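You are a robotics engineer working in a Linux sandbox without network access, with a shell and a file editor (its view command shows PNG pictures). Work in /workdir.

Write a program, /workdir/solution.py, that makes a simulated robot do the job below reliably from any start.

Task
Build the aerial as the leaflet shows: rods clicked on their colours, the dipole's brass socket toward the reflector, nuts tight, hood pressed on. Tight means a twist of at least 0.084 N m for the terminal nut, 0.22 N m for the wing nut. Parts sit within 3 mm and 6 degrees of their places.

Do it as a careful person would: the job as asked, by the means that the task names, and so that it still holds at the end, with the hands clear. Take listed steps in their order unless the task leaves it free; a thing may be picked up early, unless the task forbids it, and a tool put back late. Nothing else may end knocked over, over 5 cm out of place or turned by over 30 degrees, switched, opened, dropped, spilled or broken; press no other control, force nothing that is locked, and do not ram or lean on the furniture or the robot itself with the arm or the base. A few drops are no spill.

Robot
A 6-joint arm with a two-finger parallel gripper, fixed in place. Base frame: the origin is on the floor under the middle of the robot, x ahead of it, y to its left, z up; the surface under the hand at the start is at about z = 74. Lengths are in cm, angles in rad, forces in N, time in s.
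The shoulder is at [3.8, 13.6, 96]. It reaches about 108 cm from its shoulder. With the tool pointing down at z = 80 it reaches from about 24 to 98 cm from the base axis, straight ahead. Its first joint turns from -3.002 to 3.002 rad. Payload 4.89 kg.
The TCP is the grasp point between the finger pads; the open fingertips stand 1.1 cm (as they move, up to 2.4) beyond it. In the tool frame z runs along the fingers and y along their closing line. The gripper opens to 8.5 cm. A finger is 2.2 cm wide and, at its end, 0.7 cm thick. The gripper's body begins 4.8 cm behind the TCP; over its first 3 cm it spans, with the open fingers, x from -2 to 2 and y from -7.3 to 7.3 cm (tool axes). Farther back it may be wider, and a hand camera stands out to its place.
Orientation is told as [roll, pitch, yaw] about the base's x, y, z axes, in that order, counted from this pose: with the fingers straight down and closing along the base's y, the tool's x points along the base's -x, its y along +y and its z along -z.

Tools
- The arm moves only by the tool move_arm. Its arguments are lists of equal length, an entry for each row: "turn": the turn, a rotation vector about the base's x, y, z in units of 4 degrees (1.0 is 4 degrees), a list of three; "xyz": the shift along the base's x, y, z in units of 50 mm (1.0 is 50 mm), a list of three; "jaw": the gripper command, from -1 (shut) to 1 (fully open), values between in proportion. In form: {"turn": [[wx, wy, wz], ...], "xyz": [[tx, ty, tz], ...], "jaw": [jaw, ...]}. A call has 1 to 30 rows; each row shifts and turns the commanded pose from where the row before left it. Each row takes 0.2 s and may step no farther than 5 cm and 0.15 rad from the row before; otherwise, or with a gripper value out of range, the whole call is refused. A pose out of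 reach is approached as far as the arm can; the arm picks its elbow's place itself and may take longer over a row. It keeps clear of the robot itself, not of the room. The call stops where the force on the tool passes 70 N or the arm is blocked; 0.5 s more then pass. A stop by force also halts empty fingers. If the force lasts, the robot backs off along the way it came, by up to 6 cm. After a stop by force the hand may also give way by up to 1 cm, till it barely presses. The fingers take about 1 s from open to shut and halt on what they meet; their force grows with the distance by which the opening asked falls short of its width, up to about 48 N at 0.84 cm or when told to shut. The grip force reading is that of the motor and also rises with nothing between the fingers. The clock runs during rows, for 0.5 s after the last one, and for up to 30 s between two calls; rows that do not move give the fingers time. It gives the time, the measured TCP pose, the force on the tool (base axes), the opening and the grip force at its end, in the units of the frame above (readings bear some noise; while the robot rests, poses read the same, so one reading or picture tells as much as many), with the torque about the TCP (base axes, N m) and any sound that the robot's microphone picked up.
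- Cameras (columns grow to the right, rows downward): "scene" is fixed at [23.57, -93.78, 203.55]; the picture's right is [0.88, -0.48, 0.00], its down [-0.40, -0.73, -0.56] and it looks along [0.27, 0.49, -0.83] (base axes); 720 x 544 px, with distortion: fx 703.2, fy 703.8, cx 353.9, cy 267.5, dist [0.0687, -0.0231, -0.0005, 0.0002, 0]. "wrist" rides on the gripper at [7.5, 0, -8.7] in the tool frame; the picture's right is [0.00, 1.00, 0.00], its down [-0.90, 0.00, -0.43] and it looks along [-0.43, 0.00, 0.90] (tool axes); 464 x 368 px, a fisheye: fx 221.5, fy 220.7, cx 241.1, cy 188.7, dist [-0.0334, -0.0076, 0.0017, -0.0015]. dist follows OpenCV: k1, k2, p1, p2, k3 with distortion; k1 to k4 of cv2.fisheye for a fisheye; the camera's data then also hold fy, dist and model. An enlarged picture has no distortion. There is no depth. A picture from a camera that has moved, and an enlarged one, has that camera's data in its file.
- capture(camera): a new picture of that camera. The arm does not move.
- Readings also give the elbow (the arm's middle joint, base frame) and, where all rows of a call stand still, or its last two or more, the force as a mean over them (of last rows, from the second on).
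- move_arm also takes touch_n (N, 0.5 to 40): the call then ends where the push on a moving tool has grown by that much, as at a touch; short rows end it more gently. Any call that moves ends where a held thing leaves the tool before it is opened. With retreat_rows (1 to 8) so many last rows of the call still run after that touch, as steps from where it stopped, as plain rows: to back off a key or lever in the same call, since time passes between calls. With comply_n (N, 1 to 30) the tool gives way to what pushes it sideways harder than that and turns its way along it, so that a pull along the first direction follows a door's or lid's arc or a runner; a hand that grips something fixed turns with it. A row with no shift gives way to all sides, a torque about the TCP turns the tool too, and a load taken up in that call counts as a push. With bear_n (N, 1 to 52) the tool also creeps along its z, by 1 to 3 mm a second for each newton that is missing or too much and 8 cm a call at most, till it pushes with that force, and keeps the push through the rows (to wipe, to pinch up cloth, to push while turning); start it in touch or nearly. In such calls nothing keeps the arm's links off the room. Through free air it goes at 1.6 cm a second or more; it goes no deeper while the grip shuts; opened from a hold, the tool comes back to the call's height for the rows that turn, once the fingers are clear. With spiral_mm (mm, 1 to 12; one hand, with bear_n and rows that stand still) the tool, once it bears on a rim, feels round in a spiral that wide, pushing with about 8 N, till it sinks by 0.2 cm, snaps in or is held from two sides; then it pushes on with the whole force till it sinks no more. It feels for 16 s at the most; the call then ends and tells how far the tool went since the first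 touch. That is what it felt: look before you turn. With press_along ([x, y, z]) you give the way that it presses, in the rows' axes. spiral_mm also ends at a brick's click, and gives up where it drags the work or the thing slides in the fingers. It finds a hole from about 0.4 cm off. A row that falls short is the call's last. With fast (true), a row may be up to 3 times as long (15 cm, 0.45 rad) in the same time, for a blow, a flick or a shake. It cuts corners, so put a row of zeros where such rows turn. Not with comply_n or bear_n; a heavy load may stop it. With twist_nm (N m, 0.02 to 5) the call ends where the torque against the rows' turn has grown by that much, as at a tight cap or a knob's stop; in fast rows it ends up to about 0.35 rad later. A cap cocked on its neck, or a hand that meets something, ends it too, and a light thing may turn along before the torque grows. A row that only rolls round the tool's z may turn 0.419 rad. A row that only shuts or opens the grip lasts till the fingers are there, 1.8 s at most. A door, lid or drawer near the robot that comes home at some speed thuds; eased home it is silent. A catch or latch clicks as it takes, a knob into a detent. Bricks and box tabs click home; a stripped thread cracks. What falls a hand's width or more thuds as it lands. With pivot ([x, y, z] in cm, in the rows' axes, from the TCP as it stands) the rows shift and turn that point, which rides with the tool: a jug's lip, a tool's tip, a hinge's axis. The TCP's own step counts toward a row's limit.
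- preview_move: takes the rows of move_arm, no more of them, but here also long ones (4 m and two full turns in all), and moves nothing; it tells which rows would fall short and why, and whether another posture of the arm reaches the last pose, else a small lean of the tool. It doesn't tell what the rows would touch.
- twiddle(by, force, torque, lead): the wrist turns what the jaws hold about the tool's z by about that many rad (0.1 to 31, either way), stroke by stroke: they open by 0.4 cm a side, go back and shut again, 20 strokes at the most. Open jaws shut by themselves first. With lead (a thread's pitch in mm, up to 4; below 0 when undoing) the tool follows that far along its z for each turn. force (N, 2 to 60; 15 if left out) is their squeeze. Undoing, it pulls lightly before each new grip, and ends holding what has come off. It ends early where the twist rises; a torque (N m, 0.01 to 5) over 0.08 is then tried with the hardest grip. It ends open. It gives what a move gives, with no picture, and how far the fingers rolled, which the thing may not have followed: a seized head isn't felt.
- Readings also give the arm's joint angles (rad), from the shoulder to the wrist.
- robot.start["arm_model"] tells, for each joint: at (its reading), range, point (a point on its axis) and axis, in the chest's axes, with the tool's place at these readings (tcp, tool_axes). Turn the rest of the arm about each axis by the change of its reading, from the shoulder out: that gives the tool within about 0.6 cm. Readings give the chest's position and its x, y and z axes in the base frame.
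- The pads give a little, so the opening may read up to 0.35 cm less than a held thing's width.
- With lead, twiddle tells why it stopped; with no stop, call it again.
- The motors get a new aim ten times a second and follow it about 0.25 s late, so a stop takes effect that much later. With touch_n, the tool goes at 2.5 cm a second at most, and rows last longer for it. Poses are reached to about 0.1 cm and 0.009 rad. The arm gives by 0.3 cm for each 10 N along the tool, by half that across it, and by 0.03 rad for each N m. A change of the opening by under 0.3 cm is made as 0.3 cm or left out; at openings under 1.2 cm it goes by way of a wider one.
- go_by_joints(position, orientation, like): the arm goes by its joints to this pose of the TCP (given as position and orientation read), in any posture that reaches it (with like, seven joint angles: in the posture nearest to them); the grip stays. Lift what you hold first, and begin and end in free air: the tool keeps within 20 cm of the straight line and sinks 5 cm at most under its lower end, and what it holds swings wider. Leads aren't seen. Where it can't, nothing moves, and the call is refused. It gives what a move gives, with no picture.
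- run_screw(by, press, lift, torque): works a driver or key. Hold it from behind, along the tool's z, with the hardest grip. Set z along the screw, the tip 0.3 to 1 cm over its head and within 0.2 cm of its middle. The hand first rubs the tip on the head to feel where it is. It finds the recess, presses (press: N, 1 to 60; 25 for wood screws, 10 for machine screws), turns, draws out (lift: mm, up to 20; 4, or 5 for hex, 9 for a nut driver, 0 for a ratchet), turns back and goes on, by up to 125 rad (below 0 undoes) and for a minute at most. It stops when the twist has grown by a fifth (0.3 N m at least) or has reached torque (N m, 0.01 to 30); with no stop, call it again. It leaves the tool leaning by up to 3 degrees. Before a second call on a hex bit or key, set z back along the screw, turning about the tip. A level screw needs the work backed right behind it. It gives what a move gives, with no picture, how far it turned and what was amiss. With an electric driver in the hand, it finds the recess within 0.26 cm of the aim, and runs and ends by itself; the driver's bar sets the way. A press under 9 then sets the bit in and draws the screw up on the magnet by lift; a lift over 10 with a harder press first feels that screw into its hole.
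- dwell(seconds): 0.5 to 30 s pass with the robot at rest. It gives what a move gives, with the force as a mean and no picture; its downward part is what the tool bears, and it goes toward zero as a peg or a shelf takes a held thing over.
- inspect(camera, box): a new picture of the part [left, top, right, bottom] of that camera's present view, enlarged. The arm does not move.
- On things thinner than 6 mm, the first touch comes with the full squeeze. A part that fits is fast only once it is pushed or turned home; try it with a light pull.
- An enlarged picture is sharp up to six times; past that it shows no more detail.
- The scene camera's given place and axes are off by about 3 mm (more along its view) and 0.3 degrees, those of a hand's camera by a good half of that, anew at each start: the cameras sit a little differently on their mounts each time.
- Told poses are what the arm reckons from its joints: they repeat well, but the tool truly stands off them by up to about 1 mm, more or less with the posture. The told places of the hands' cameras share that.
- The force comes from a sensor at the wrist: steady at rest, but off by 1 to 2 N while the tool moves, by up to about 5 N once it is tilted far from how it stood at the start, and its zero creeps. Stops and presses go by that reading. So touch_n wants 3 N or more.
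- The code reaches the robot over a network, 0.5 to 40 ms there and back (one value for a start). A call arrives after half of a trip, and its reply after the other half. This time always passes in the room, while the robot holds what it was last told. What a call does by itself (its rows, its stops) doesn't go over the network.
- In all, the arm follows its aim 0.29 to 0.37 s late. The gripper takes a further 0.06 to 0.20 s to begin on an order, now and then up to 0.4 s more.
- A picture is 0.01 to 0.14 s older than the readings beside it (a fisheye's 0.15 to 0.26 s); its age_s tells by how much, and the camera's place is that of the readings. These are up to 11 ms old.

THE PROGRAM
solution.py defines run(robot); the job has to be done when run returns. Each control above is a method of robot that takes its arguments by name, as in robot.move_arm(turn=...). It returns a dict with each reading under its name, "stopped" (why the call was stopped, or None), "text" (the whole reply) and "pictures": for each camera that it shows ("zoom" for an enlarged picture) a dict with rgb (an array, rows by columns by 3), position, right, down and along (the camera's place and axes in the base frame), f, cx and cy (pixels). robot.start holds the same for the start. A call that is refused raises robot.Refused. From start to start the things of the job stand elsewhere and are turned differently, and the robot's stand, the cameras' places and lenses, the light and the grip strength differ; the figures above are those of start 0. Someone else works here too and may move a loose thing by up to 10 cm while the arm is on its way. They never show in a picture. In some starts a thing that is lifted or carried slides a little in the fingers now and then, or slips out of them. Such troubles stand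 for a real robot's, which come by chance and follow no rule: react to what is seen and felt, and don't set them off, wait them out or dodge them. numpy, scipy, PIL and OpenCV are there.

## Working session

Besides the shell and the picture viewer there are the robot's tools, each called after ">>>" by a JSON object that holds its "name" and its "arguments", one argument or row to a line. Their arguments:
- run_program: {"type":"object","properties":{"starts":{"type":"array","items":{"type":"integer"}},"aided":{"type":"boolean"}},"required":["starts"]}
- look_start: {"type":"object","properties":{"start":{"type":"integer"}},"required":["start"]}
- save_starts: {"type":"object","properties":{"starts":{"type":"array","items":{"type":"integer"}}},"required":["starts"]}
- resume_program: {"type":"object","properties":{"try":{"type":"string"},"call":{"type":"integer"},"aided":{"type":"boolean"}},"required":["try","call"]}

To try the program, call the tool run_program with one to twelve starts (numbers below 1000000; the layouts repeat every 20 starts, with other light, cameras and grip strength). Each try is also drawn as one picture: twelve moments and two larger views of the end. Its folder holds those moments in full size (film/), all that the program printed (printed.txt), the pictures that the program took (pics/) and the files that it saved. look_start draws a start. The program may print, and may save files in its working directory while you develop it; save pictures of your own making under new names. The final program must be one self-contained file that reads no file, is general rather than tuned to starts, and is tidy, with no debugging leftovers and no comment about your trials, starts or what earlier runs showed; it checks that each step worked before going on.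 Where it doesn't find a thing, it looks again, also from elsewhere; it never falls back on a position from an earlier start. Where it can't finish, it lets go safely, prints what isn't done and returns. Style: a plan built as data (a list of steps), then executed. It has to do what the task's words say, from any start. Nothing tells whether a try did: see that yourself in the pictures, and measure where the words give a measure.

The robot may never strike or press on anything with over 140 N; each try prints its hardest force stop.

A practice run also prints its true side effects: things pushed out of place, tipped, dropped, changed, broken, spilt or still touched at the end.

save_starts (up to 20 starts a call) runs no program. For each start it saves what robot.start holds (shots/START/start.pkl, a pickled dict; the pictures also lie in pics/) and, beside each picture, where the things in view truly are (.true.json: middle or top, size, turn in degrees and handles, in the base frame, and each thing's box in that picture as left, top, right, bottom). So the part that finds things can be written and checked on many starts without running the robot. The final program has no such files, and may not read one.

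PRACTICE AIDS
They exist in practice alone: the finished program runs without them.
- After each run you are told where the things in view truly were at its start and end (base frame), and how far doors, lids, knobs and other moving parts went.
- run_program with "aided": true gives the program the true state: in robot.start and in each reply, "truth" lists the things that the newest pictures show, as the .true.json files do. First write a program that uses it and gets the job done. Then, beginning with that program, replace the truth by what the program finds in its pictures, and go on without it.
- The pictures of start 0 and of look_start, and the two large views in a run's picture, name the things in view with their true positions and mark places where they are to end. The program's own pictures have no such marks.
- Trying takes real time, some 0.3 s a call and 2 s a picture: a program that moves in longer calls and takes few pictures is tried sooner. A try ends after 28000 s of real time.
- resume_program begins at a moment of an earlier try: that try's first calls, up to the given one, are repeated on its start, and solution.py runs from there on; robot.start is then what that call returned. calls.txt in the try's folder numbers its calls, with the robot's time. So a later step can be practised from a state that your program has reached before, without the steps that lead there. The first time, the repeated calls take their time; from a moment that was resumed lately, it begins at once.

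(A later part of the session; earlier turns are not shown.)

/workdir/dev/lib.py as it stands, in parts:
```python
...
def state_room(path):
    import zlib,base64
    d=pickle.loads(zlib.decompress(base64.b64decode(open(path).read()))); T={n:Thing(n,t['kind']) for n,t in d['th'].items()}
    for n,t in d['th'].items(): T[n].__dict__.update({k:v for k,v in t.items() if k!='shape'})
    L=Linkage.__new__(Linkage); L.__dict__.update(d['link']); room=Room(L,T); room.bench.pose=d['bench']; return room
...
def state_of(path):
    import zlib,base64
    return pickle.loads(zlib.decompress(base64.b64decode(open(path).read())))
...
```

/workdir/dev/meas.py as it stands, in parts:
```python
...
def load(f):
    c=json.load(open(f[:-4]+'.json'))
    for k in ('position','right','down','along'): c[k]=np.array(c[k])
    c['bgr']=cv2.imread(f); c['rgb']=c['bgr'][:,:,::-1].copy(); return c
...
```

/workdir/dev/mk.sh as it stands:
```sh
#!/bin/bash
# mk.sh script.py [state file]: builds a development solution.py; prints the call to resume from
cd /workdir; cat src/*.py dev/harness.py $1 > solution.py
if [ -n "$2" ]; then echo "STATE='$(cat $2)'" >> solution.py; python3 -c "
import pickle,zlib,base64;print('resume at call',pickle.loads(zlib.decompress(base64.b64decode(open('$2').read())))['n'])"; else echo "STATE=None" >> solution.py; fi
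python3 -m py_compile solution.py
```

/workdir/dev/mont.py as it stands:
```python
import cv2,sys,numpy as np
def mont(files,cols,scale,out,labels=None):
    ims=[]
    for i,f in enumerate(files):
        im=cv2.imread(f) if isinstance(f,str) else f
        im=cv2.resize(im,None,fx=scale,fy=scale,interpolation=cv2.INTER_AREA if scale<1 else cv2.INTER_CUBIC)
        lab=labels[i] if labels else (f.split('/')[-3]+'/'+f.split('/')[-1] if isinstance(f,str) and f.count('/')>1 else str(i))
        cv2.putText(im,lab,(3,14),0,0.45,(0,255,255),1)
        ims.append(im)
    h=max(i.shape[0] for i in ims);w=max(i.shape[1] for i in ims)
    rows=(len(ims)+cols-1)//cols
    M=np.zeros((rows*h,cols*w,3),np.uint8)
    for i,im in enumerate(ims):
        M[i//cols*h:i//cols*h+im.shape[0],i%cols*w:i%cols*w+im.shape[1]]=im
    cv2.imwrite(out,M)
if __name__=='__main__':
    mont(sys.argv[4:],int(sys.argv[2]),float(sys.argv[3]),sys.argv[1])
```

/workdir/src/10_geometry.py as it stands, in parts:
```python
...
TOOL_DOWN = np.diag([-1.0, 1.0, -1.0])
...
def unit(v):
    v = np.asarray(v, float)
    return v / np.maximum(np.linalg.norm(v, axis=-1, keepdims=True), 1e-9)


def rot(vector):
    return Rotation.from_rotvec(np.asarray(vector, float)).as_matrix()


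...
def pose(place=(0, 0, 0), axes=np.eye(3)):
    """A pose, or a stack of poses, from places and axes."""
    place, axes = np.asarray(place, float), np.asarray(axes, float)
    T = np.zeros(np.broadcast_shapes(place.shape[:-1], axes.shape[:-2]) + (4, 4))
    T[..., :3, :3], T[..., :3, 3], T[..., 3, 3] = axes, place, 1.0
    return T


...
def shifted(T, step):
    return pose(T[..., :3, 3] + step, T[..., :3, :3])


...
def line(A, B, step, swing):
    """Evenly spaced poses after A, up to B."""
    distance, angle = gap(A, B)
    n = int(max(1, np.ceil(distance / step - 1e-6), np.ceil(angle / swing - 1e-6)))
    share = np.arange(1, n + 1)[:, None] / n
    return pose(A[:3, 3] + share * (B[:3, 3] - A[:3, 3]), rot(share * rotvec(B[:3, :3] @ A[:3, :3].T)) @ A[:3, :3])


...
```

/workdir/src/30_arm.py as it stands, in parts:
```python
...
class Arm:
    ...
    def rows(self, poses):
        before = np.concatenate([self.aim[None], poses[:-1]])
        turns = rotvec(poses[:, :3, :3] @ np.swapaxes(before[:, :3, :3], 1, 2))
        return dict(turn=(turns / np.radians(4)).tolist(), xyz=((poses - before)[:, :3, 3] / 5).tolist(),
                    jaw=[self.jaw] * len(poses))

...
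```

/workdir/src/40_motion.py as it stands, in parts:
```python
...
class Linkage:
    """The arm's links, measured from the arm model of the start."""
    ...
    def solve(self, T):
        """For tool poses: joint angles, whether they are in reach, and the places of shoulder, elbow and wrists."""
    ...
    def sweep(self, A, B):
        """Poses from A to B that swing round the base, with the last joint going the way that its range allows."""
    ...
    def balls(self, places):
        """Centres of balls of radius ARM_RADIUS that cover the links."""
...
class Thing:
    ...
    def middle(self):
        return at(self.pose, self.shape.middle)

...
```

```bash
cd /workdir; sed -n '/^ 440/,/^ 484/p' runs/035_start44/log.txt | cut -c1-220; grep "^ *45[0-9] " runs/035_start44/calls.txt; cat > dev/t19.py <<'E'
exec(open('/workdir/dev/lib.py').read())
np.set_printoptions(precision=2,suppress=True)
p='runs/035_start44/state_07.txt'; d=state_of(p); room=state_room(p); a=d['a']; A=a['aim']
print(A); q,f,pl=room.linkage.solve(A); print(q,f); print(pl-room.linkage.base,room.linkage.base)
for n,t in room.things.items(): print(n,t.middle())
E
timeout 100 python3 dev/t19.py
```

```text
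450 667.9 s inspect
451 668.0 s inspect
452 670.7 s move_arm
453 673.1 s move_arm
454 673.1 s inspect
455 675.2 s move_arm
456 676.1 s move_arm
457 678.5 s move_arm
458 678.5 s inspect
459 678.6 s inspect
[[ -0.45   0.71   0.54  36.85]
 [  0.46   0.7   -0.55 -35.64]
 [ -0.77   0.    -0.64  79.63]
 [  0.     0.     0.     1.  ]]
[-1.38  0.81  2.66  4.25  1.13 -0.41] True
[[ 13.56   2.56   0.  ]
 [ 19.28 -27.75  29.23]
 [  6.42 -30.18  29.23]
 [  4.08 -17.78  -7.87]
 [ 16.55 -15.42  -7.87]
 [ 17.87 -22.4   -0.83]] [ 6.01  0.   96.01]
jig [56.27 -9.78 77.94]
leaflet [85.89  2.38 87.31]
board [ 53.18 -51.71  74.41]
long batten [53.19 22.77 75.21]
short batten [ 52.75 -39.94  75.2 ]
dipole [56.25  0.57 80.96]
red rod [38.9 31.  75. ]
orange rod [53.72 42.46 75.15]
yellow rod [ 43.84 -13.69  75.15]
green rod [71.44 31.   75.5 ]
blue rod [37.11  2.91 75.12]
reflector [56.24  7.87 79.84]
hood [ 71.44 -14.    75.45]
balun [56.25  0.07 82.69]
first nut [ 39.09 -37.92  74.64]
second nut [ 73.32 -38.87  74.73]
wing nut [56.18  7.87 81.67]
```

```bash
cd /workdir; awk '$1>=441 && $1<=472' runs/035_start44/log.txt | cut -c1-330; grep -h "out of reach" runs/035*/log.txt | cut -c1-420 | head -3; python3 -c "
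import pickle;s=pickle.load(open('shots/0/start.pkl','rb'));print(s['arm_model']); print(s['text'][:300])"
```

```text
 442 === done True lay_on balun t 661.0 cpu 43
 451 study first nut True [39.1 -37.9 74.6] tilt 92 lift -0.05 ERR [-0.03 0.07 0.01] tilt 92/90
 451 pick first nut w1.32 lean 47/45 hold [0.30 0.00 2.44] out [0.0 0.0 3.0] to [38.9 -38.0 74.0] tilt 0
 455     move_arm {'touch_n': 5} 9 p [37.72 -36.45 77.43] F [-0.2 0.4 0.2] M [-0.10 -0.01 0.07] op 2.27  out of reach, approached as far as the arm can: row 7 (row 7: the arm would meet the robot's body; short by 0.5 cm and 0.0 rad)
 456 SETBACK the fingers met something on their way to the first nut op [2.27, None, 2.27, 2.27]
 465 study first nut True [39.1 -37.9 74.6] tilt 90 lift 0.01 ERR [-0.03 0.07 0.03] tilt 90/90
 465 pick first nut w1.32 lean 50/40 hold [0.29 0.00 2.48] out [0.0 0.0 3.0] to [38.9 -38.0 74.0] tilt 0
 469     move_arm {'touch_n': 5} 9 p [37.16 -36.03 78.44] F [0.7 0.1 0.4] M [-0.04 0.11 0.01] op 2.34  out of reach, approached as far as the arm can: row 4 (row 4: the arm would meet the robot's body; short by 0.4 cm and 0.0 rad)
 470 SETBACK the fingers met something on their way to the first nut op [2.34, None, 2.34, 2.34]
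 254     move_arm {} 1 p [38.53 -27.47 78.06] F [0.9 0.2 0.2] M [-0.05 0.08 -0.03] op 3.71  out of reach, approached as far as the arm can: row 1 (row 1: the arm would meet the robot's body; short by 0.9 cm and 0.0 rad)
 455     move_arm {'touch_n': 5} 9 p [37.72 -36.45 77.43] F [-0.2 0.4 0.2] M [-0.10 -0.01 0.07] op 2.27  out of reach, approached as far as the arm can: row 7 (row 7: the arm would meet the robot's body; short by 0.5 cm and 0.0 rad)
 469     move_arm {'touch_n': 5} 9 p [37.16 -36.03 78.44] F [0.7 0.1 0.4] M [-0.04 0.11 0.01] op 2.34  out of reach, approached as far as the arm can: row 4 (row 4: the arm would meet the robot's body; short by 0.4 cm and 0.0 rad)
{'at': [0.15778, 0.03019, 0.0, 1.84481, 1.87466, 1.5701, 0.15725], 'range': [[-2.96706, 2.96706], [-1.65806, 1.95477], [0.0, 0.0], [0.03491, 2.86234], [-1.15192, 4.76475], [-2.96706, 2.96706], [-3.05433, 3.05433]], 'point': [[6.0, 0.0, 0.0], [3.83, 13.63, 0.0], [3.83, 13.63, 0.0], [7.16, 0.89, 42.48], [44.09, 6.77, 30.73], [42.1, 19.31, 30.73], [51.97, 20.89, 20.73]], 'axis': [[0.0, 0.0, 1.0], [-0.1572, 0.9876, 0.0], [0.0, 0.0, 0.0], [-0.1572, 0.9876, 0.0], [0.1572, -0.9876, 0.0], [-0.9876, -0.1572, 0.0006], [-0.0007, 0.0006, -1.0]], 'slides': [False, False, False, False, False, False, False], 'tcp': [51.96, 20.9, 6.52], 'tool_axes': [[-1.0, -0.0005, 0.0007], [-0.0005, 1.0, 0.0006], [-0.0007, 0.0006, -1.0]]}
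t: 0.0
position: [51.95, 20.86, 102.52]
orientation: [0.0, 0.0, 0.0]
wrist_force: [0.0, 0.0, 0.0]
moment: [0.0, 0.0, 0.0]
opening: 8.53
grasp_force: 0.1
joint angles: [0.157, 0.03, 0.0, 1.845, 1.874, 1.571, 0.157]
elbow: [7.2, 0.9, 138.51]
chest position: [-0.01, 0.0, 96.0]
chest axes: [[1.0, -0.000
```

```bash
cd /workdir; cat > dev/s6.py <<'E'
def script(B):
    a=B.arm; L=B.room.linkage; d=np.random.default_rng(0); out=[]
    while len(out)<500:
        az=d.uniform(-1.3,1.5); r=d.uniform(24,55); le=np.radians(d.uniform(0,70)); di=d.normal()*.9+az if d.random()<.7 else d.uniform(-3.2,3.2)
        T=pose((6+r*np.cos(az),r*np.sin(az),d.uniform(76,88)),rot(di*Z)@rot(-le*Y)@rot((d.uniform(-2.5,2.5))*Z)@TOOL_DOWN)
        q,f,pl=L.solve(T)
        lim=L.limits+[-.15,.15]
        if not ((q>lim[:,0])&(q<lim[:,1])).all() or np.sin(q[4])<.35: continue
        if np.linalg.norm((L.balls(pl)[3:]-L.base)[:,:2],axis=1).min()>34: continue
        U=shifted(T,12*Z+12*unit((T[:3,3]-L.base)*[1,1,0])); P=L.sweep(a.aim,U); P=np.concatenate([P[::-2][::-1],line(U,T,3,1)])
        try: rep=ROBOT.r.preview_move(**a.rows(P))
        except ROBOT.Refused as e: continue
        out.append((T,len(P),rep['text']))
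    pickle.dump((out,L.__dict__),open('prev.pkl','wb'))
E
dev/mk.sh dev/s6.py
```

```text
(no output)
```

>>> {"name": "run_program", "arguments": {
  "starts": [0]
}}

```text
start 0: the program ran to its end; ended at 2 s after 500 calls; force stops 0; side effects: none; picture: runs/036_start0/film.png
truly, at the start (base frame, cm): reflector bar middle [51.2, -50.9, 75.0], turned -173.0 degrees; balun board middle [73.3, -10.9, 74.6], turned -63.0 degrees; wing nut middle [55.7, -36.3, 74.7], turned 161.0 degrees; folded dipole middle [53.4, -20.0, 76.1], turned -129.0 degrees; terminal nut middle [80.7, -59.1, 74.6], turned -151.0 degrees; terminal nut middle [70.7, -29.0, 74.6], turned -158.0 degrees; weather hood middle [66.8, -51.0, 76.1], turned 162.0 degrees; director rod middle [73.0, 49.0, 75.0], turned 93.0 degrees; director rod middle [77.2, 43.6, 75.0], turned 49.0 degrees; director rod middle [73.6, 6.1, 75.0], turned 92.0 degrees; director rod middle [62.3, 30.6, 75.0], turned 163.0 degrees; director rod middle [53.7, 5.4, 75.0], turned 56.0 degrees; long batten middle [71.2, 31.7, 75.2], turned -82.0 degrees
truly, at the end (base frame, cm): reflector bar middle [51.2, -50.9, 75.0], turned -173.0 degrees; balun board middle [73.3, -10.9, 74.6], turned -63.0 degrees; wing nut middle [55.7, -36.3, 74.7], turned 161.0 degrees; folded dipole middle [53.4, -20.0, 76.1], turned -129.0 degrees; terminal nut middle [80.7, -59.1, 74.6], turned -151.0 degrees; terminal nut middle [70.7, -29.0, 74.6], turned -158.0 degrees; weather hood middle [66.8, -51.0, 76.1], turned 162.0 degrees; director rod middle [73.0, 49.0, 75.0], turned 93.0 degrees; director rod middle [77.2, 43.6, 75.0], turned 49.0 degrees; director rod middle [73.6, 6.1, 75.0], turned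 92.0 degrees; director rod middle [62.3, 30.6, 75.0], turned 163.0 degrees; director rod middle [53.7, 5.4, 75.0], turned 56.0 degrees; long batten middle [71.2, 31.7, 75.2], turned -82.0 degrees
```

```bash
cd /workdir; python3 - <<'E'
import pickle,glob,re,collections
out,L=pickle.load(open(sorted(glob.glob('runs/*/prev.pkl'))[-1],'rb'))
print(collections.Counter(tuple(sorted(set(re.findall(r'row \d+: ([a-z \']+)',t)))) for T,n,t in out))
for T,n,t in [o for o in out if 'short' in o[2]][:4]: print(n,t[:500])
E
```

```text
Counter({(): 440, ("the arm would meet the robot's body",): 53, ('joint ',): 7})
13 would fall short: row 12, 13 (row 12: the arm would meet the robot's body; short by 2.6 cm and 0.0 rad; no clear posture reaches the last pose from here; it does with the tool turned by [-0.14, -0.035, -0.227] rad about the base axes)
19 would fall short: row 17, 18, 19 (row 17: the arm would meet the robot's body; short by 1.1 cm and 0.0 rad; no clear posture reaches the last pose from here; it does with the tool turned by [-0.175, 0.105, -0.157] rad about the base axes)
13 would fall short: row 13 (row 13: the arm would meet the robot's body; short by 0.5 cm and 0.0 rad; no clear posture reaches the last pose from here; it does with the tool turned by [-0.157, -0.209, 0.0] rad about the base axes)
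11 would fall short: row 11 (row 11: the arm would meet the robot's body; short by 2.4 cm and 0.0 rad; no clear posture reaches the last pose from here; it does with the tool turned by [-0.175, 0.192, 0.035] rad about the base axes)
```

```bash
cd /workdir; cat > dev/t20.py <<'E'
exec(open('/workdir/dev/lib.py').read())
out,LD=pickle.load(open('runs/036_start0/prev.pkl','rb')); L=Linkage.__new__(Linkage); L.__dict__.update(LD)
T=np.array([o[0] for o in out]); bad=np.array(['body' in o[2] for o in out]); q,f,pl=L.solve(T); Bl=L.balls(pl)[:,3:]
print([o[2][:150] for o in out if 'joint ' in o[2]][:3],f[['joint ' in o[2] for o in out]])
res=[]
for x0 in (14,17,20,23,26):
  for y0 in (12,15,18,21,24):
    for z0 in (74,78,82,86,90):
        d=np.linalg.norm(np.maximum(np.abs(Bl)-[x0,y0,z0],0),axis=-1).min(-1); th=d[bad].max(); res.append(((d[~bad]<=th).sum(),'box',x0,y0,z0,round(th,1)))
for cx in (0,3,6):
  for r0 in (10,14,18,22,26):
    for z0 in (74,78,82,86,90):
        d=np.hypot(np.maximum(np.hypot(Bl[...,0]-cx,Bl[...,1])-r0,0),np.maximum(Bl[...,2]-z0,0)).min(-1); th=d[bad].max(); res.append(((d[~bad]<=th).sum(),'cyl',cx,r0,z0,round(th,1)))
for r in sorted(res)[:10]+sorted(r for r in res if r[1]=='cyl')[:3]: print(r)
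E
timeout 100 python3 dev/t20.py
```

```text
['would fall short: row 14, 15 (row 14: joint 6 at its end (1 is at the shoulder); short by 0.4 cm and 0.07 rad; another posture of the arm reaches the ', 'would fall short: row 10, 11, 12 (row 10: joint 6 at its end (1 is at the shoulder); short by 0.5 cm and 0.035 rad; another posture of the arm reaches', 'would fall short: row 16, 17, 18, 19, 20, 21, 22 (row 16: joint 6 at its end (1 is at the shoulder); short by 0.3 cm and 0.052 rad; another posture of'] [False False False False False False False]
(np.int64(309), 'box', 14, 24, 90, np.float64(21.3))
(np.int64(323), 'box', 14, 21, 86, np.float64(25.3))
(np.int64(327), 'box', 14, 18, 82, np.float64(29.3))
(np.int64(333), 'box', 14, 24, 86, np.float64(25.3))
(np.int64(334), 'box', 14, 21, 90, np.float64(23.3))
(np.int64(336), 'box', 17, 21, 90, np.float64(21.8))
(np.int64(337), 'box', 14, 15, 78, np.float64(33.7))
(np.int64(337), 'box', 14, 18, 78, np.float64(33.3))
(np.int64(339), 'box', 14, 15, 74, np.float64(37.4))
(np.int64(340), 'box', 14, 12, 74, np.float64(38.2))
(np.int64(345), 'cyl', 0, 18, 74, np.float64(37.7))
(np.int64(349), 'cyl', 3, 18, 74, np.float64(37.3))
(np.int64(351), 'cyl', 3, 18, 78, np.float64(34.1))
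```

```bash
cd /workdir; ls; wc -l src/*; ls dev; ls runs | tail -20; df -h /workdir | tail -1
```

```text
__pycache__
dev
pics
runs
shots
solution.py
src
start0
tmp
    89 src/10_geometry.py
   225 src/20_shapes.py
   120 src/30_arm.py
   225 src/40_motion.py
   173 src/50_pictures.py
   229 src/55_fitting.py
   271 src/60_eyes.py
   314 src/65_planning.py
    92 src/70_handling.py
   143 src/80_building.py
    41 src/90_plan.py
  1922 total
base0.py
collect.py
e1.py
exp0.py
full.py
harness.py
l.sh
last.sh
lib.py
meas.py
mk.sh
mont.py
s1.py
s2.py
s3.py
s4.py
s5.py
s6.py
t1.py
t10.py
t11.py
t12.py
t13.py
t14.py
t15.py
t16.py
t17.py
t18.py
t19.py
t2.py
t20.py
t3.py
t4.py
t5.py
t6.py
t7.py
t8.py
t9.py
two.sh
z.py
023_start48
023_start49
023_start50
023_start51
024_start20
025_start20
026_start20
027_start42
028_start42
029_start42
030_start42
031_start42
032_start42
033_start42
034_start42
035_start0
035_start41
035_start44
035_start47
036_start0
/dev/vda        252G  1.6G   80G   2% /
```

```bash
cd /workdir; cat src/10_geometry.py src/20_shapes.py
```

```text
"""Builds the aerial of the leaflet from parts that lie scattered on the bench.

Lengths are in cm, angles in rad, forces in N. A pose is a 4 x 4 matrix in the robot's base frame.
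"""
import copy
import functools
import itertools
from collections import namedtuple

import cv2
import numpy as np
from scipy.ndimage import gaussian_filter, maximum_filter1d
from scipy.spatial import ConvexHull
from scipy.spatial.transform import Rotation

# ---------------------------------------------------------------- geometry

X, Y, Z = np.eye(3)
TOOL_DOWN = np.diag([-1.0, 1.0, -1.0])
BENCH_Z = 74.0


def unit(v):
    v = np.asarray(v, float)
    return v / np.maximum(np.linalg.norm(v, axis=-1, keepdims=True), 1e-9)


def rot(vector):
    return Rotation.from_rotvec(np.asarray(vector, float)).as_matrix()


def rotvec(matrix):
    return Rotation.from_matrix(matrix).as_rotvec()


def pose(place=(0, 0, 0), axes=np.eye(3)):
    """A pose, or a stack of poses, from places and axes."""
    place, axes = np.asarray(place, float), np.asarray(axes, float)
    T = np.zeros(np.broadcast_shapes(place.shape[:-1], axes.shape[:-2]) + (4, 4))
    T[..., :3, :3], T[..., :3, 3], T[..., 3, 3] = axes, place, 1.0
    return T


def inv(T):
    back = np.swapaxes(T[..., :3, :3], -1, -2)
    return pose(-(back @ T[..., :3, 3:])[..., 0], back)


def carry(T, points):
    """Points of a frame, seen from outside it."""
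    return np.asarray(points) @ np.swapaxes(T[..., :3, :3], -1, -2) + T[..., None, :3, 3]


def at(T, point):
    return T[..., :3, :3] @ np.asarray(point, float) + T[..., :3, 3]


def shifted(T, step):
    return pose(T[..., :3, 3] + step, T[..., :3, :3])


def turned(T, vector, centre):
    R = rot(vector)
    return pose((R @ (T[..., :3, 3] - centre)[..., None])[..., 0] + centre, R @ T[..., :3, :3])


def swing_onto(a, b):
    """The smallest turn that takes direction a to direction b, as a rotation vector."""
    normal = np.cross(a, b)
    return unit(normal) * np.arctan2(np.linalg.norm(normal, axis=-1), np.sum(a * b, -1))[..., None]


def gap(A, B):
    """Distance and angle between two poses."""
    return np.linalg.norm(A[:3, 3] - B[:3, 3]), np.linalg.norm(rotvec(B[:3, :3] @ A[:3, :3].T))


def line(A, B, step, swing):
    """Evenly spaced poses after A, up to B."""
    distance, angle = gap(A, B)
    n = int(max(1, np.ceil(distance / step - 1e-6), np.ceil(angle / swing - 1e-6)))
    share = np.arange(1, n + 1)[:, None] / n
    return pose(A[:3, 3] + share * (B[:3, 3] - A[:3, 3]), rot(share * rotvec(B[:3, :3] @ A[:3, :3].T)) @ A[:3, :3])


def wrap(angle):
    return (angle + np.pi) % (2 * np.pi) - np.pi


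# ---------------------------------------------------------------- shapes

Solid = namedtuple("Solid", "frame half round colour bevel")


def box(colour, xs, ys, zs, bevel=0.0, frame=pose()):
    spans = np.array([xs, ys, zs], float)
    return Solid(frame @ pose(spans.mean(1)), np.abs(spans[:, 1] - spans[:, 0]) / 2, False, colour, bevel)


def tube(colour, start, end, radius):
    start, end = np.array(start, float), np.array(end, float)
    axes = rot(swing_onto(Z, unit(end - start) * np.sign(end[2] - start[2] + 1e-9)))
    half = np.array([radius, radius, np.linalg.norm(end - start) / 2])
    return Solid(pose((start + end) / 2, axes), half, True, colour, 0.0)


def both(size):
    return -size, size


def spread(half, spacing, ends=False):
    """Evenly spread places between -half and half."""
    n = int(np.ceil(2 * half / spacing - 1e-6))
    return np.linspace(-half, half, n + 1) if ends else (np.arange(n) + 0.5) * 2 * half / n - half


def ring(radius, spacing, least):
    n = max(least, int(np.ceil(2 * np.pi * radius / spacing)))
    angles = (np.arange(n) + 0.5) * 2 * np.pi / n
    return np.c_[np.cos(angles), np.sin(angles), np.zeros(n)]


def rim(centre, radius):
    """A circle that shows on a level face, as rows like those of solid_edges."""
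    return [[*(np.array(centre) + n * radius), *np.cross(Z, n), *Z, *Z, 0.0] for n in ring(1, 9, 16)]


def stripe(middle, along, half, normal):
    """A straight line that shows on a face, as rows like those of solid_edges."""
    return [[*(np.array(middle) + u * along), *along, *normal, *normal, 0.0] for u in spread(half, 0.25)]


def globe(n):
    """Directions spread evenly all round."""
    heights, angles = spread(1.0, 2 / n), 2.39996 * np.arange(n)
    return np.c_[np.sqrt(1 - heights ** 2)[:, None] * np.c_[np.cos(angles), np.sin(angles)], heights]


DIRECTIONS = globe(300)


def solid_skin(solid, spacing, ends):
    """Rows of place, normal and area over a solid's surface; with ends, its edges are among them."""
    rows, half = [], solid.half
    if solid.round:
        out, levels = ring(half[0], spacing, 8), spread(half[2], spacing, ends)
        area = 4 * np.pi * half[0] * half[2] / (len(out) * len(levels))
        rows += [[*(n * half[0] + Z * z), *n, area] for n in out for z in levels]
        rows += [[*(n * half[0] * 0.65 + s * Z * half[2]), *(s * Z), np.pi * half[0] ** 2 / len(out)]
                 for n in out for s in both(1)]
    else:
        for i, j, k in ((0, 1, 2), (1, 2, 0), (2, 0, 1)):
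            us, vs, e = spread(half[j], spacing, ends), spread(half[k], spacing, ends), np.eye(3)
            area = 4 * half[j] * half[k] / (len(us) * len(vs))
            rows += [[*(s * half[i] * e[i] + u * e[j] + v * e[k]), *(s * e[i]), area]
                     for u in us for v in vs for s in both(1)]
    rows = np.array(rows)
    return np.c_[carry(solid.frame, rows[:, :3]), rows[:, 3:6] @ solid.frame[:3, :3].T, rows[:, 6]]


def solid_edges(solid, spacing):
    """Rows of place, tangent, the normals of the two faces that meet there, and the edge's rounding."""
    rows, half, e = [], solid.half, np.eye(3)
    if solid.round:
        rows += [[*(Z * z), *Z, *X, *-X, half[0]] for z in spread(half[2], spacing) for _ in both(1)]
        for row in rows[::2]:
            row[3:6] = -Z
        rows += [[*(n * half[0] + s * Z * half[2]), *np.cross(Z, n), *(s * Z), *n, 0.0]
                 for n in ring(half[0], spacing * 0.7, 10) for s in both(1)]
    else:
        core = half - solid.bevel
        for i, j, k in ((0, 1, 2), (1, 2, 0), (2, 0, 1)):
            rows += [[*(u * e[i] + a * core[j] * e[j] + b * core[k] * e[k]), *e[i], *(a * e[j]), *(b * e[k]), solid.bevel]
                     for u in spread(core[i], spacing) for a in both(1) for b in both(1)]
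    rows, R = np.array(rows), solid.frame[:3, :3]
    return np.c_[carry(solid.frame, rows[:, :3]), rows[:, 3:6] @ R.T, rows[:, 6:9] @ R.T, rows[:, 9:12] @ R.T, rows[:, 12]]


class Shape:
    """A rigid thing as coloured boxes and tubes, with marks on its faces."""

    def __init__(self, solids, marks=(), spacing=0.5):
        self.solids = solids
        self.frames = np.array([s.frame for s in solids])
        self.halves = np.array([s.half for s in solids])
        self.rounds = np.array([s.round for s in solids])
        self.corners = [carry(s.frame, [n * s.half[0] + z * Z for n in ring(1, 9, 12) for z in both(s.half[2])] if s.round
                              else list(itertools.product(*map(both, s.half)))) for s in solids]
        self.hull = np.concatenate(self.corners)
        self.low, self.high = self.hull.min(0), self.hull.max(0)
        self.middle, self.radius = (self.low + self.high) / 2, np.linalg.norm(self.high - self.low) / 2
        self.outline = self.bare([solid_skin(s, max(spacing, 0.6), True) for s in solids], -0.03)[0][:, :3]
        self.skin, self.skin_solid = self.bare([solid_skin(s, spacing, False) for s in solids], 0.005)
        self.edges, self.edge_solid = self.bare([solid_edges(s, spacing * 0.6) for s in solids], -0.03)
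        self.edges = np.concatenate([self.edges, *marks])
        self.edge_solid = np.r_[self.edge_solid, np.full(len(self.edges) - len(self.edge_solid), -1)]

    def bare(self, samples, margin):
        """The samples of the solids that are not buried in another solid, and the solid of each."""
        owner = np.concatenate([np.full(len(rows), i) for i, rows in enumerate(samples)])
        rows = np.concatenate(samples)
        distances = self.distances(rows[:, :3] + (0.01 * rows[:, 3:6] if margin > 0 else 0))
        distances[owner, np.arange(len(rows))] = np.inf
        keep = distances.min(0) > margin
        return rows[keep], owner[keep]

    def distances(self, points):
        """Signed distance of each point (columns) from each solid (rows)."""
        back = inv(self.frames)
        p = np.abs(back[:, :3, :3] @ points.T + back[:, :3, 3:])
        p[self.rounds, 0] = np.hypot(p[self.rounds, 0], p[self.rounds, 1])
        p[self.rounds, 1] = -1e3
        q = p - self.halves[..., None]
        return np.sqrt(np.square(np.maximum(q, 0)).sum(1)) + np.minimum(q.max(1), 0)

    def spans(self, eye, rays, which=slice(None), slack=0.0):
        """Where rays from the eye enter and leave each solid, in lengths of the ray."""
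        frames, rounds = self.frames[which], self.rounds[which, None]
        start = (eye - frames[:, None, :3, 3]) @ frames[:, :3, :3]
        ray = rays @ frames[:, :3, :3] + 1e-9
        half = np.maximum(self.halves - slack, 0.01)[which, None]
        t0, t1 = (-half - start) / ray, (half - start) / ray
        enter, leave = np.minimum(t0, t1).max(-1), np.maximum(t0, t1).min(-1)
        if rounds.any():
            a = np.square(ray[..., :2]).sum(-1)
            b = (start * ray)[..., :2].sum(-1) / a
            root = np.sqrt(np.maximum(b * b - (np.square(start[..., :2]).sum(-1) - half[..., 0] ** 2) / a, 0))
            enter = np.where(rounds, np.maximum(enter, -b - root), enter)
            leave = np.where(rounds, np.minimum(leave, -b + root), leave)
        return enter, leave

    def hides(self, points, eye, own=None):
        """Which points the shape hides from the eye; own names a solid for each point that is passed over."""
        enter, leave = self.spans(eye, points - eye, slack=0.02 + 0.4 * np.array([[s.bevel] for s in self.solids]))
        hit = (leave > np.maximum(enter, 0)) & (enter < 0.998)
        if own is not None:
            hit &= np.arange(len(self.solids))[:, None] != own
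        return hit.any(0)

    def shown(self):
        """The area that each sample of the skin shows toward each of the DIRECTIONS."""
        places, normals, areas = self.skin[:, :3], self.skin[:, 3:6], self.skin[:, 6]
        return np.array([np.maximum(normals @ d, 0) * areas * ~self.hides(places, self.middle + 40 * d, self.skin_solid)
                         for d in DIRECTIONS], np.float32)


def saddle(colour, length):
    """The two legs with which a part straddles the boom."""
    return [box(colour, both(length / 2), (s * 0.78, s * 1.26), (-1.2, 0), 0.12) for s in both(1)]


def rod_shape(colour, length):
    ends = [tube(c, (0, s * a, 1.2), (0, s * b, 1.2), r) for s in both(1)
            for c, a, b, r in (("metal", 1.25, length / 2 - 0.5, 0.3), (colour, length / 2 - 0.5, length / 2, 0.36))]
    return Shape([box(colour, both(1.0), both(1.26), (0, 1.8), 0.15)] + saddle(colour, 2.0) + ends, spacing=0.45)


def dipole_shape():
    bend = [(1.5 * np.cos(a), 9.05 + 1.5 * np.sin(a)) for a in np.linspace(0, np.pi, 7)]
    path = [(1.5, 3.7)] + bend + [(-1.5, 3.7)]
    loops = [tube("metal", (a[0], s * a[1], 0.9), (b[0], s * b[1], 0.9), 0.3) for s in both(1) for a, b in zip(path, path[1:])]
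    return Shape([box("black", both(2.1), both(3.7), (0, 1.6), 0.15), box("black", both(1.87), both(3.47), (1.4, 2.0), 0.08),
                  tube("brass", (-2.1, 0, 1.0), (-3.1, 0, 1.0), 0.45)] + saddle("black", 3.0) + loops
                 + [tube("metal", (0, y, 2.0), (0, y, 3.05), 0.2) for y in both(2.1)], spacing=0.7)


def jig_shape():
    bands = [box(colour, (x - 1.5, x + 1.5), both(0.76), (4.49, 6.01), 0.1) for colour, x in STATIONS.items()]
    borders = [stripe((x + end, 0.76 * n[1], 5.25 + 0.76 * n[2]), np.cross(X, n), 0.62, n)
               for x in STATIONS.values() for end in both(1.5) for n in (Y, Z, -Y)]
    pips = [tube("metal", (x, 0, 6), (x, 0, 6.38), 0.3) for x in STATIONS.values()]
    posts = [box("navy", (x - 0.75, x + 0.75), both(1.72), (0.6, 5.45), 0.12) for x in (-4.4, 20.25)]
    caps = [box("black", xs, both(0.77), (4.48, 6.02), 0.08) for xs in ((-11.05, -10.7), (30.4, 30.75))]
    screws = [tube("metal", (x, y, 0.6), (x, y, 0.75), 0.3) for x in (-4.4, 20.25) for y in both(2.7)]
    return Shape([box("navy", (-7.45, 23.95), both(3.5), (0, 0.6), 0.1), box("metal", (-10.7, 30.4), both(0.75), (4.5, 6), 0.1),
                  box("metal", (3.5, 12.5), (-2.85, -1.45), (0.6, 0.61)), tube("metal", (STUD_X, 0, 6), (STUD_X, 0, 7.8), 0.3)]
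                 + bands + pips + posts + caps + screws, borders, spacing=0.8)


def batten_shape(length):
    return Shape([box("wood", both(length / 2), both(3.0), (0, 0.8), 0.05),
                  box("wood", both(length / 2), both(0.72), (0.8, 2.4), 0.08)], spacing=1.0)


STUD_X, BOOM_TOP = -7.8, 6.0
STATIONS = {"black": 0.0, "red": 6.5, "orange": 12.0, "yellow": 17.5, "green": 23.0, "blue": 28.5}
ROD_LENGTHS = {"red": 17.6, "orange": 16.6, "yellow": 15.6, "green": 14.6, "blue": 13.6}
BENCH_HALF = np.array([67.5, 35.5])
SHAPES = {
    "bench": Shape([box("bench", both(BENCH_HALF[0]), both(BENCH_HALF[1]), (-0.02, 0))], spacing=3.0),
    "jig": jig_shape(),
    "long batten": batten_shape(20.5),
    "short batten": batten_shape(11.0),
    "board": Shape([box("wood", both(13.5), both(2.8), (0, 0.8), 0.05)], spacing=1.0),
    "leaflet": Shape([box("paper", both(21.0), both(0.15), (0, 29.7), frame=pose((0, -9.6, 0), rot(-0.47 * X))),
                      box("paper", both(21.0), (-9.6, 9.6), (0, 0.2))], spacing=3.0),
    "reflector": Shape([box("metal", both(0.9), both(12.0), (0, 0.8), 0.06)] + saddle("metal", 1.8),
                       [rim((0, 0, 0.8), 0.38)], spacing=0.7),
    "wing nut": Shape([tube("metal", (0, 0, 0), (0, 0, 0.8), 0.69)]
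                      + [box("metal", both(0.57), both(0.18), both(0.6), 0.06, pose((s * 1.13, 0, 0.96), rot(s * 0.22 * Y)))
                         for s in both(1)], [rim((0, 0, 0.8), 0.31)], spacing=0.25),
    "dipole": dipole_shape(),
    "balun": Shape([box("circuit", both(1.2), both(2.9), (0, 0.16)), box("core", both(0.9), both(0.65), (0.16, 1.3), 0.25)],
                   [rim((0, y, 0.16), 0.28) for y in both(2.1)], spacing=0.4),
    "nut": Shape([tube("brass", (0, 0, 0), (0, 0, 1.7), 0.645)], [rim((0, 0, 1.7), 0.21)], spacing=0.25),
    "hood": Shape([box("grey", both(2.1), both(3.7), (0, 2.9), 0.03)], spacing=0.7),
    **{colour + " rod": rod_shape(colour, length) for colour, length in ROD_LENGTHS.items()},
}


SEATS = {"reflector": (STUD_X, 0, BOOM_TOP), "wing nut": (STUD_X, 0, 6.8), "dipole": (0, 0, BOOM_TOP), "balun": (0, 0, 8.0),
         "first nut": (0, -2.1, 8.16), "second nut": (0, 2.1, 8.16), "hood": (0, 0, 7.6),
         **{colour + " rod": (STATIONS[colour], 0, BOOM_TOP) for colour in ROD_LENGTHS}}
```

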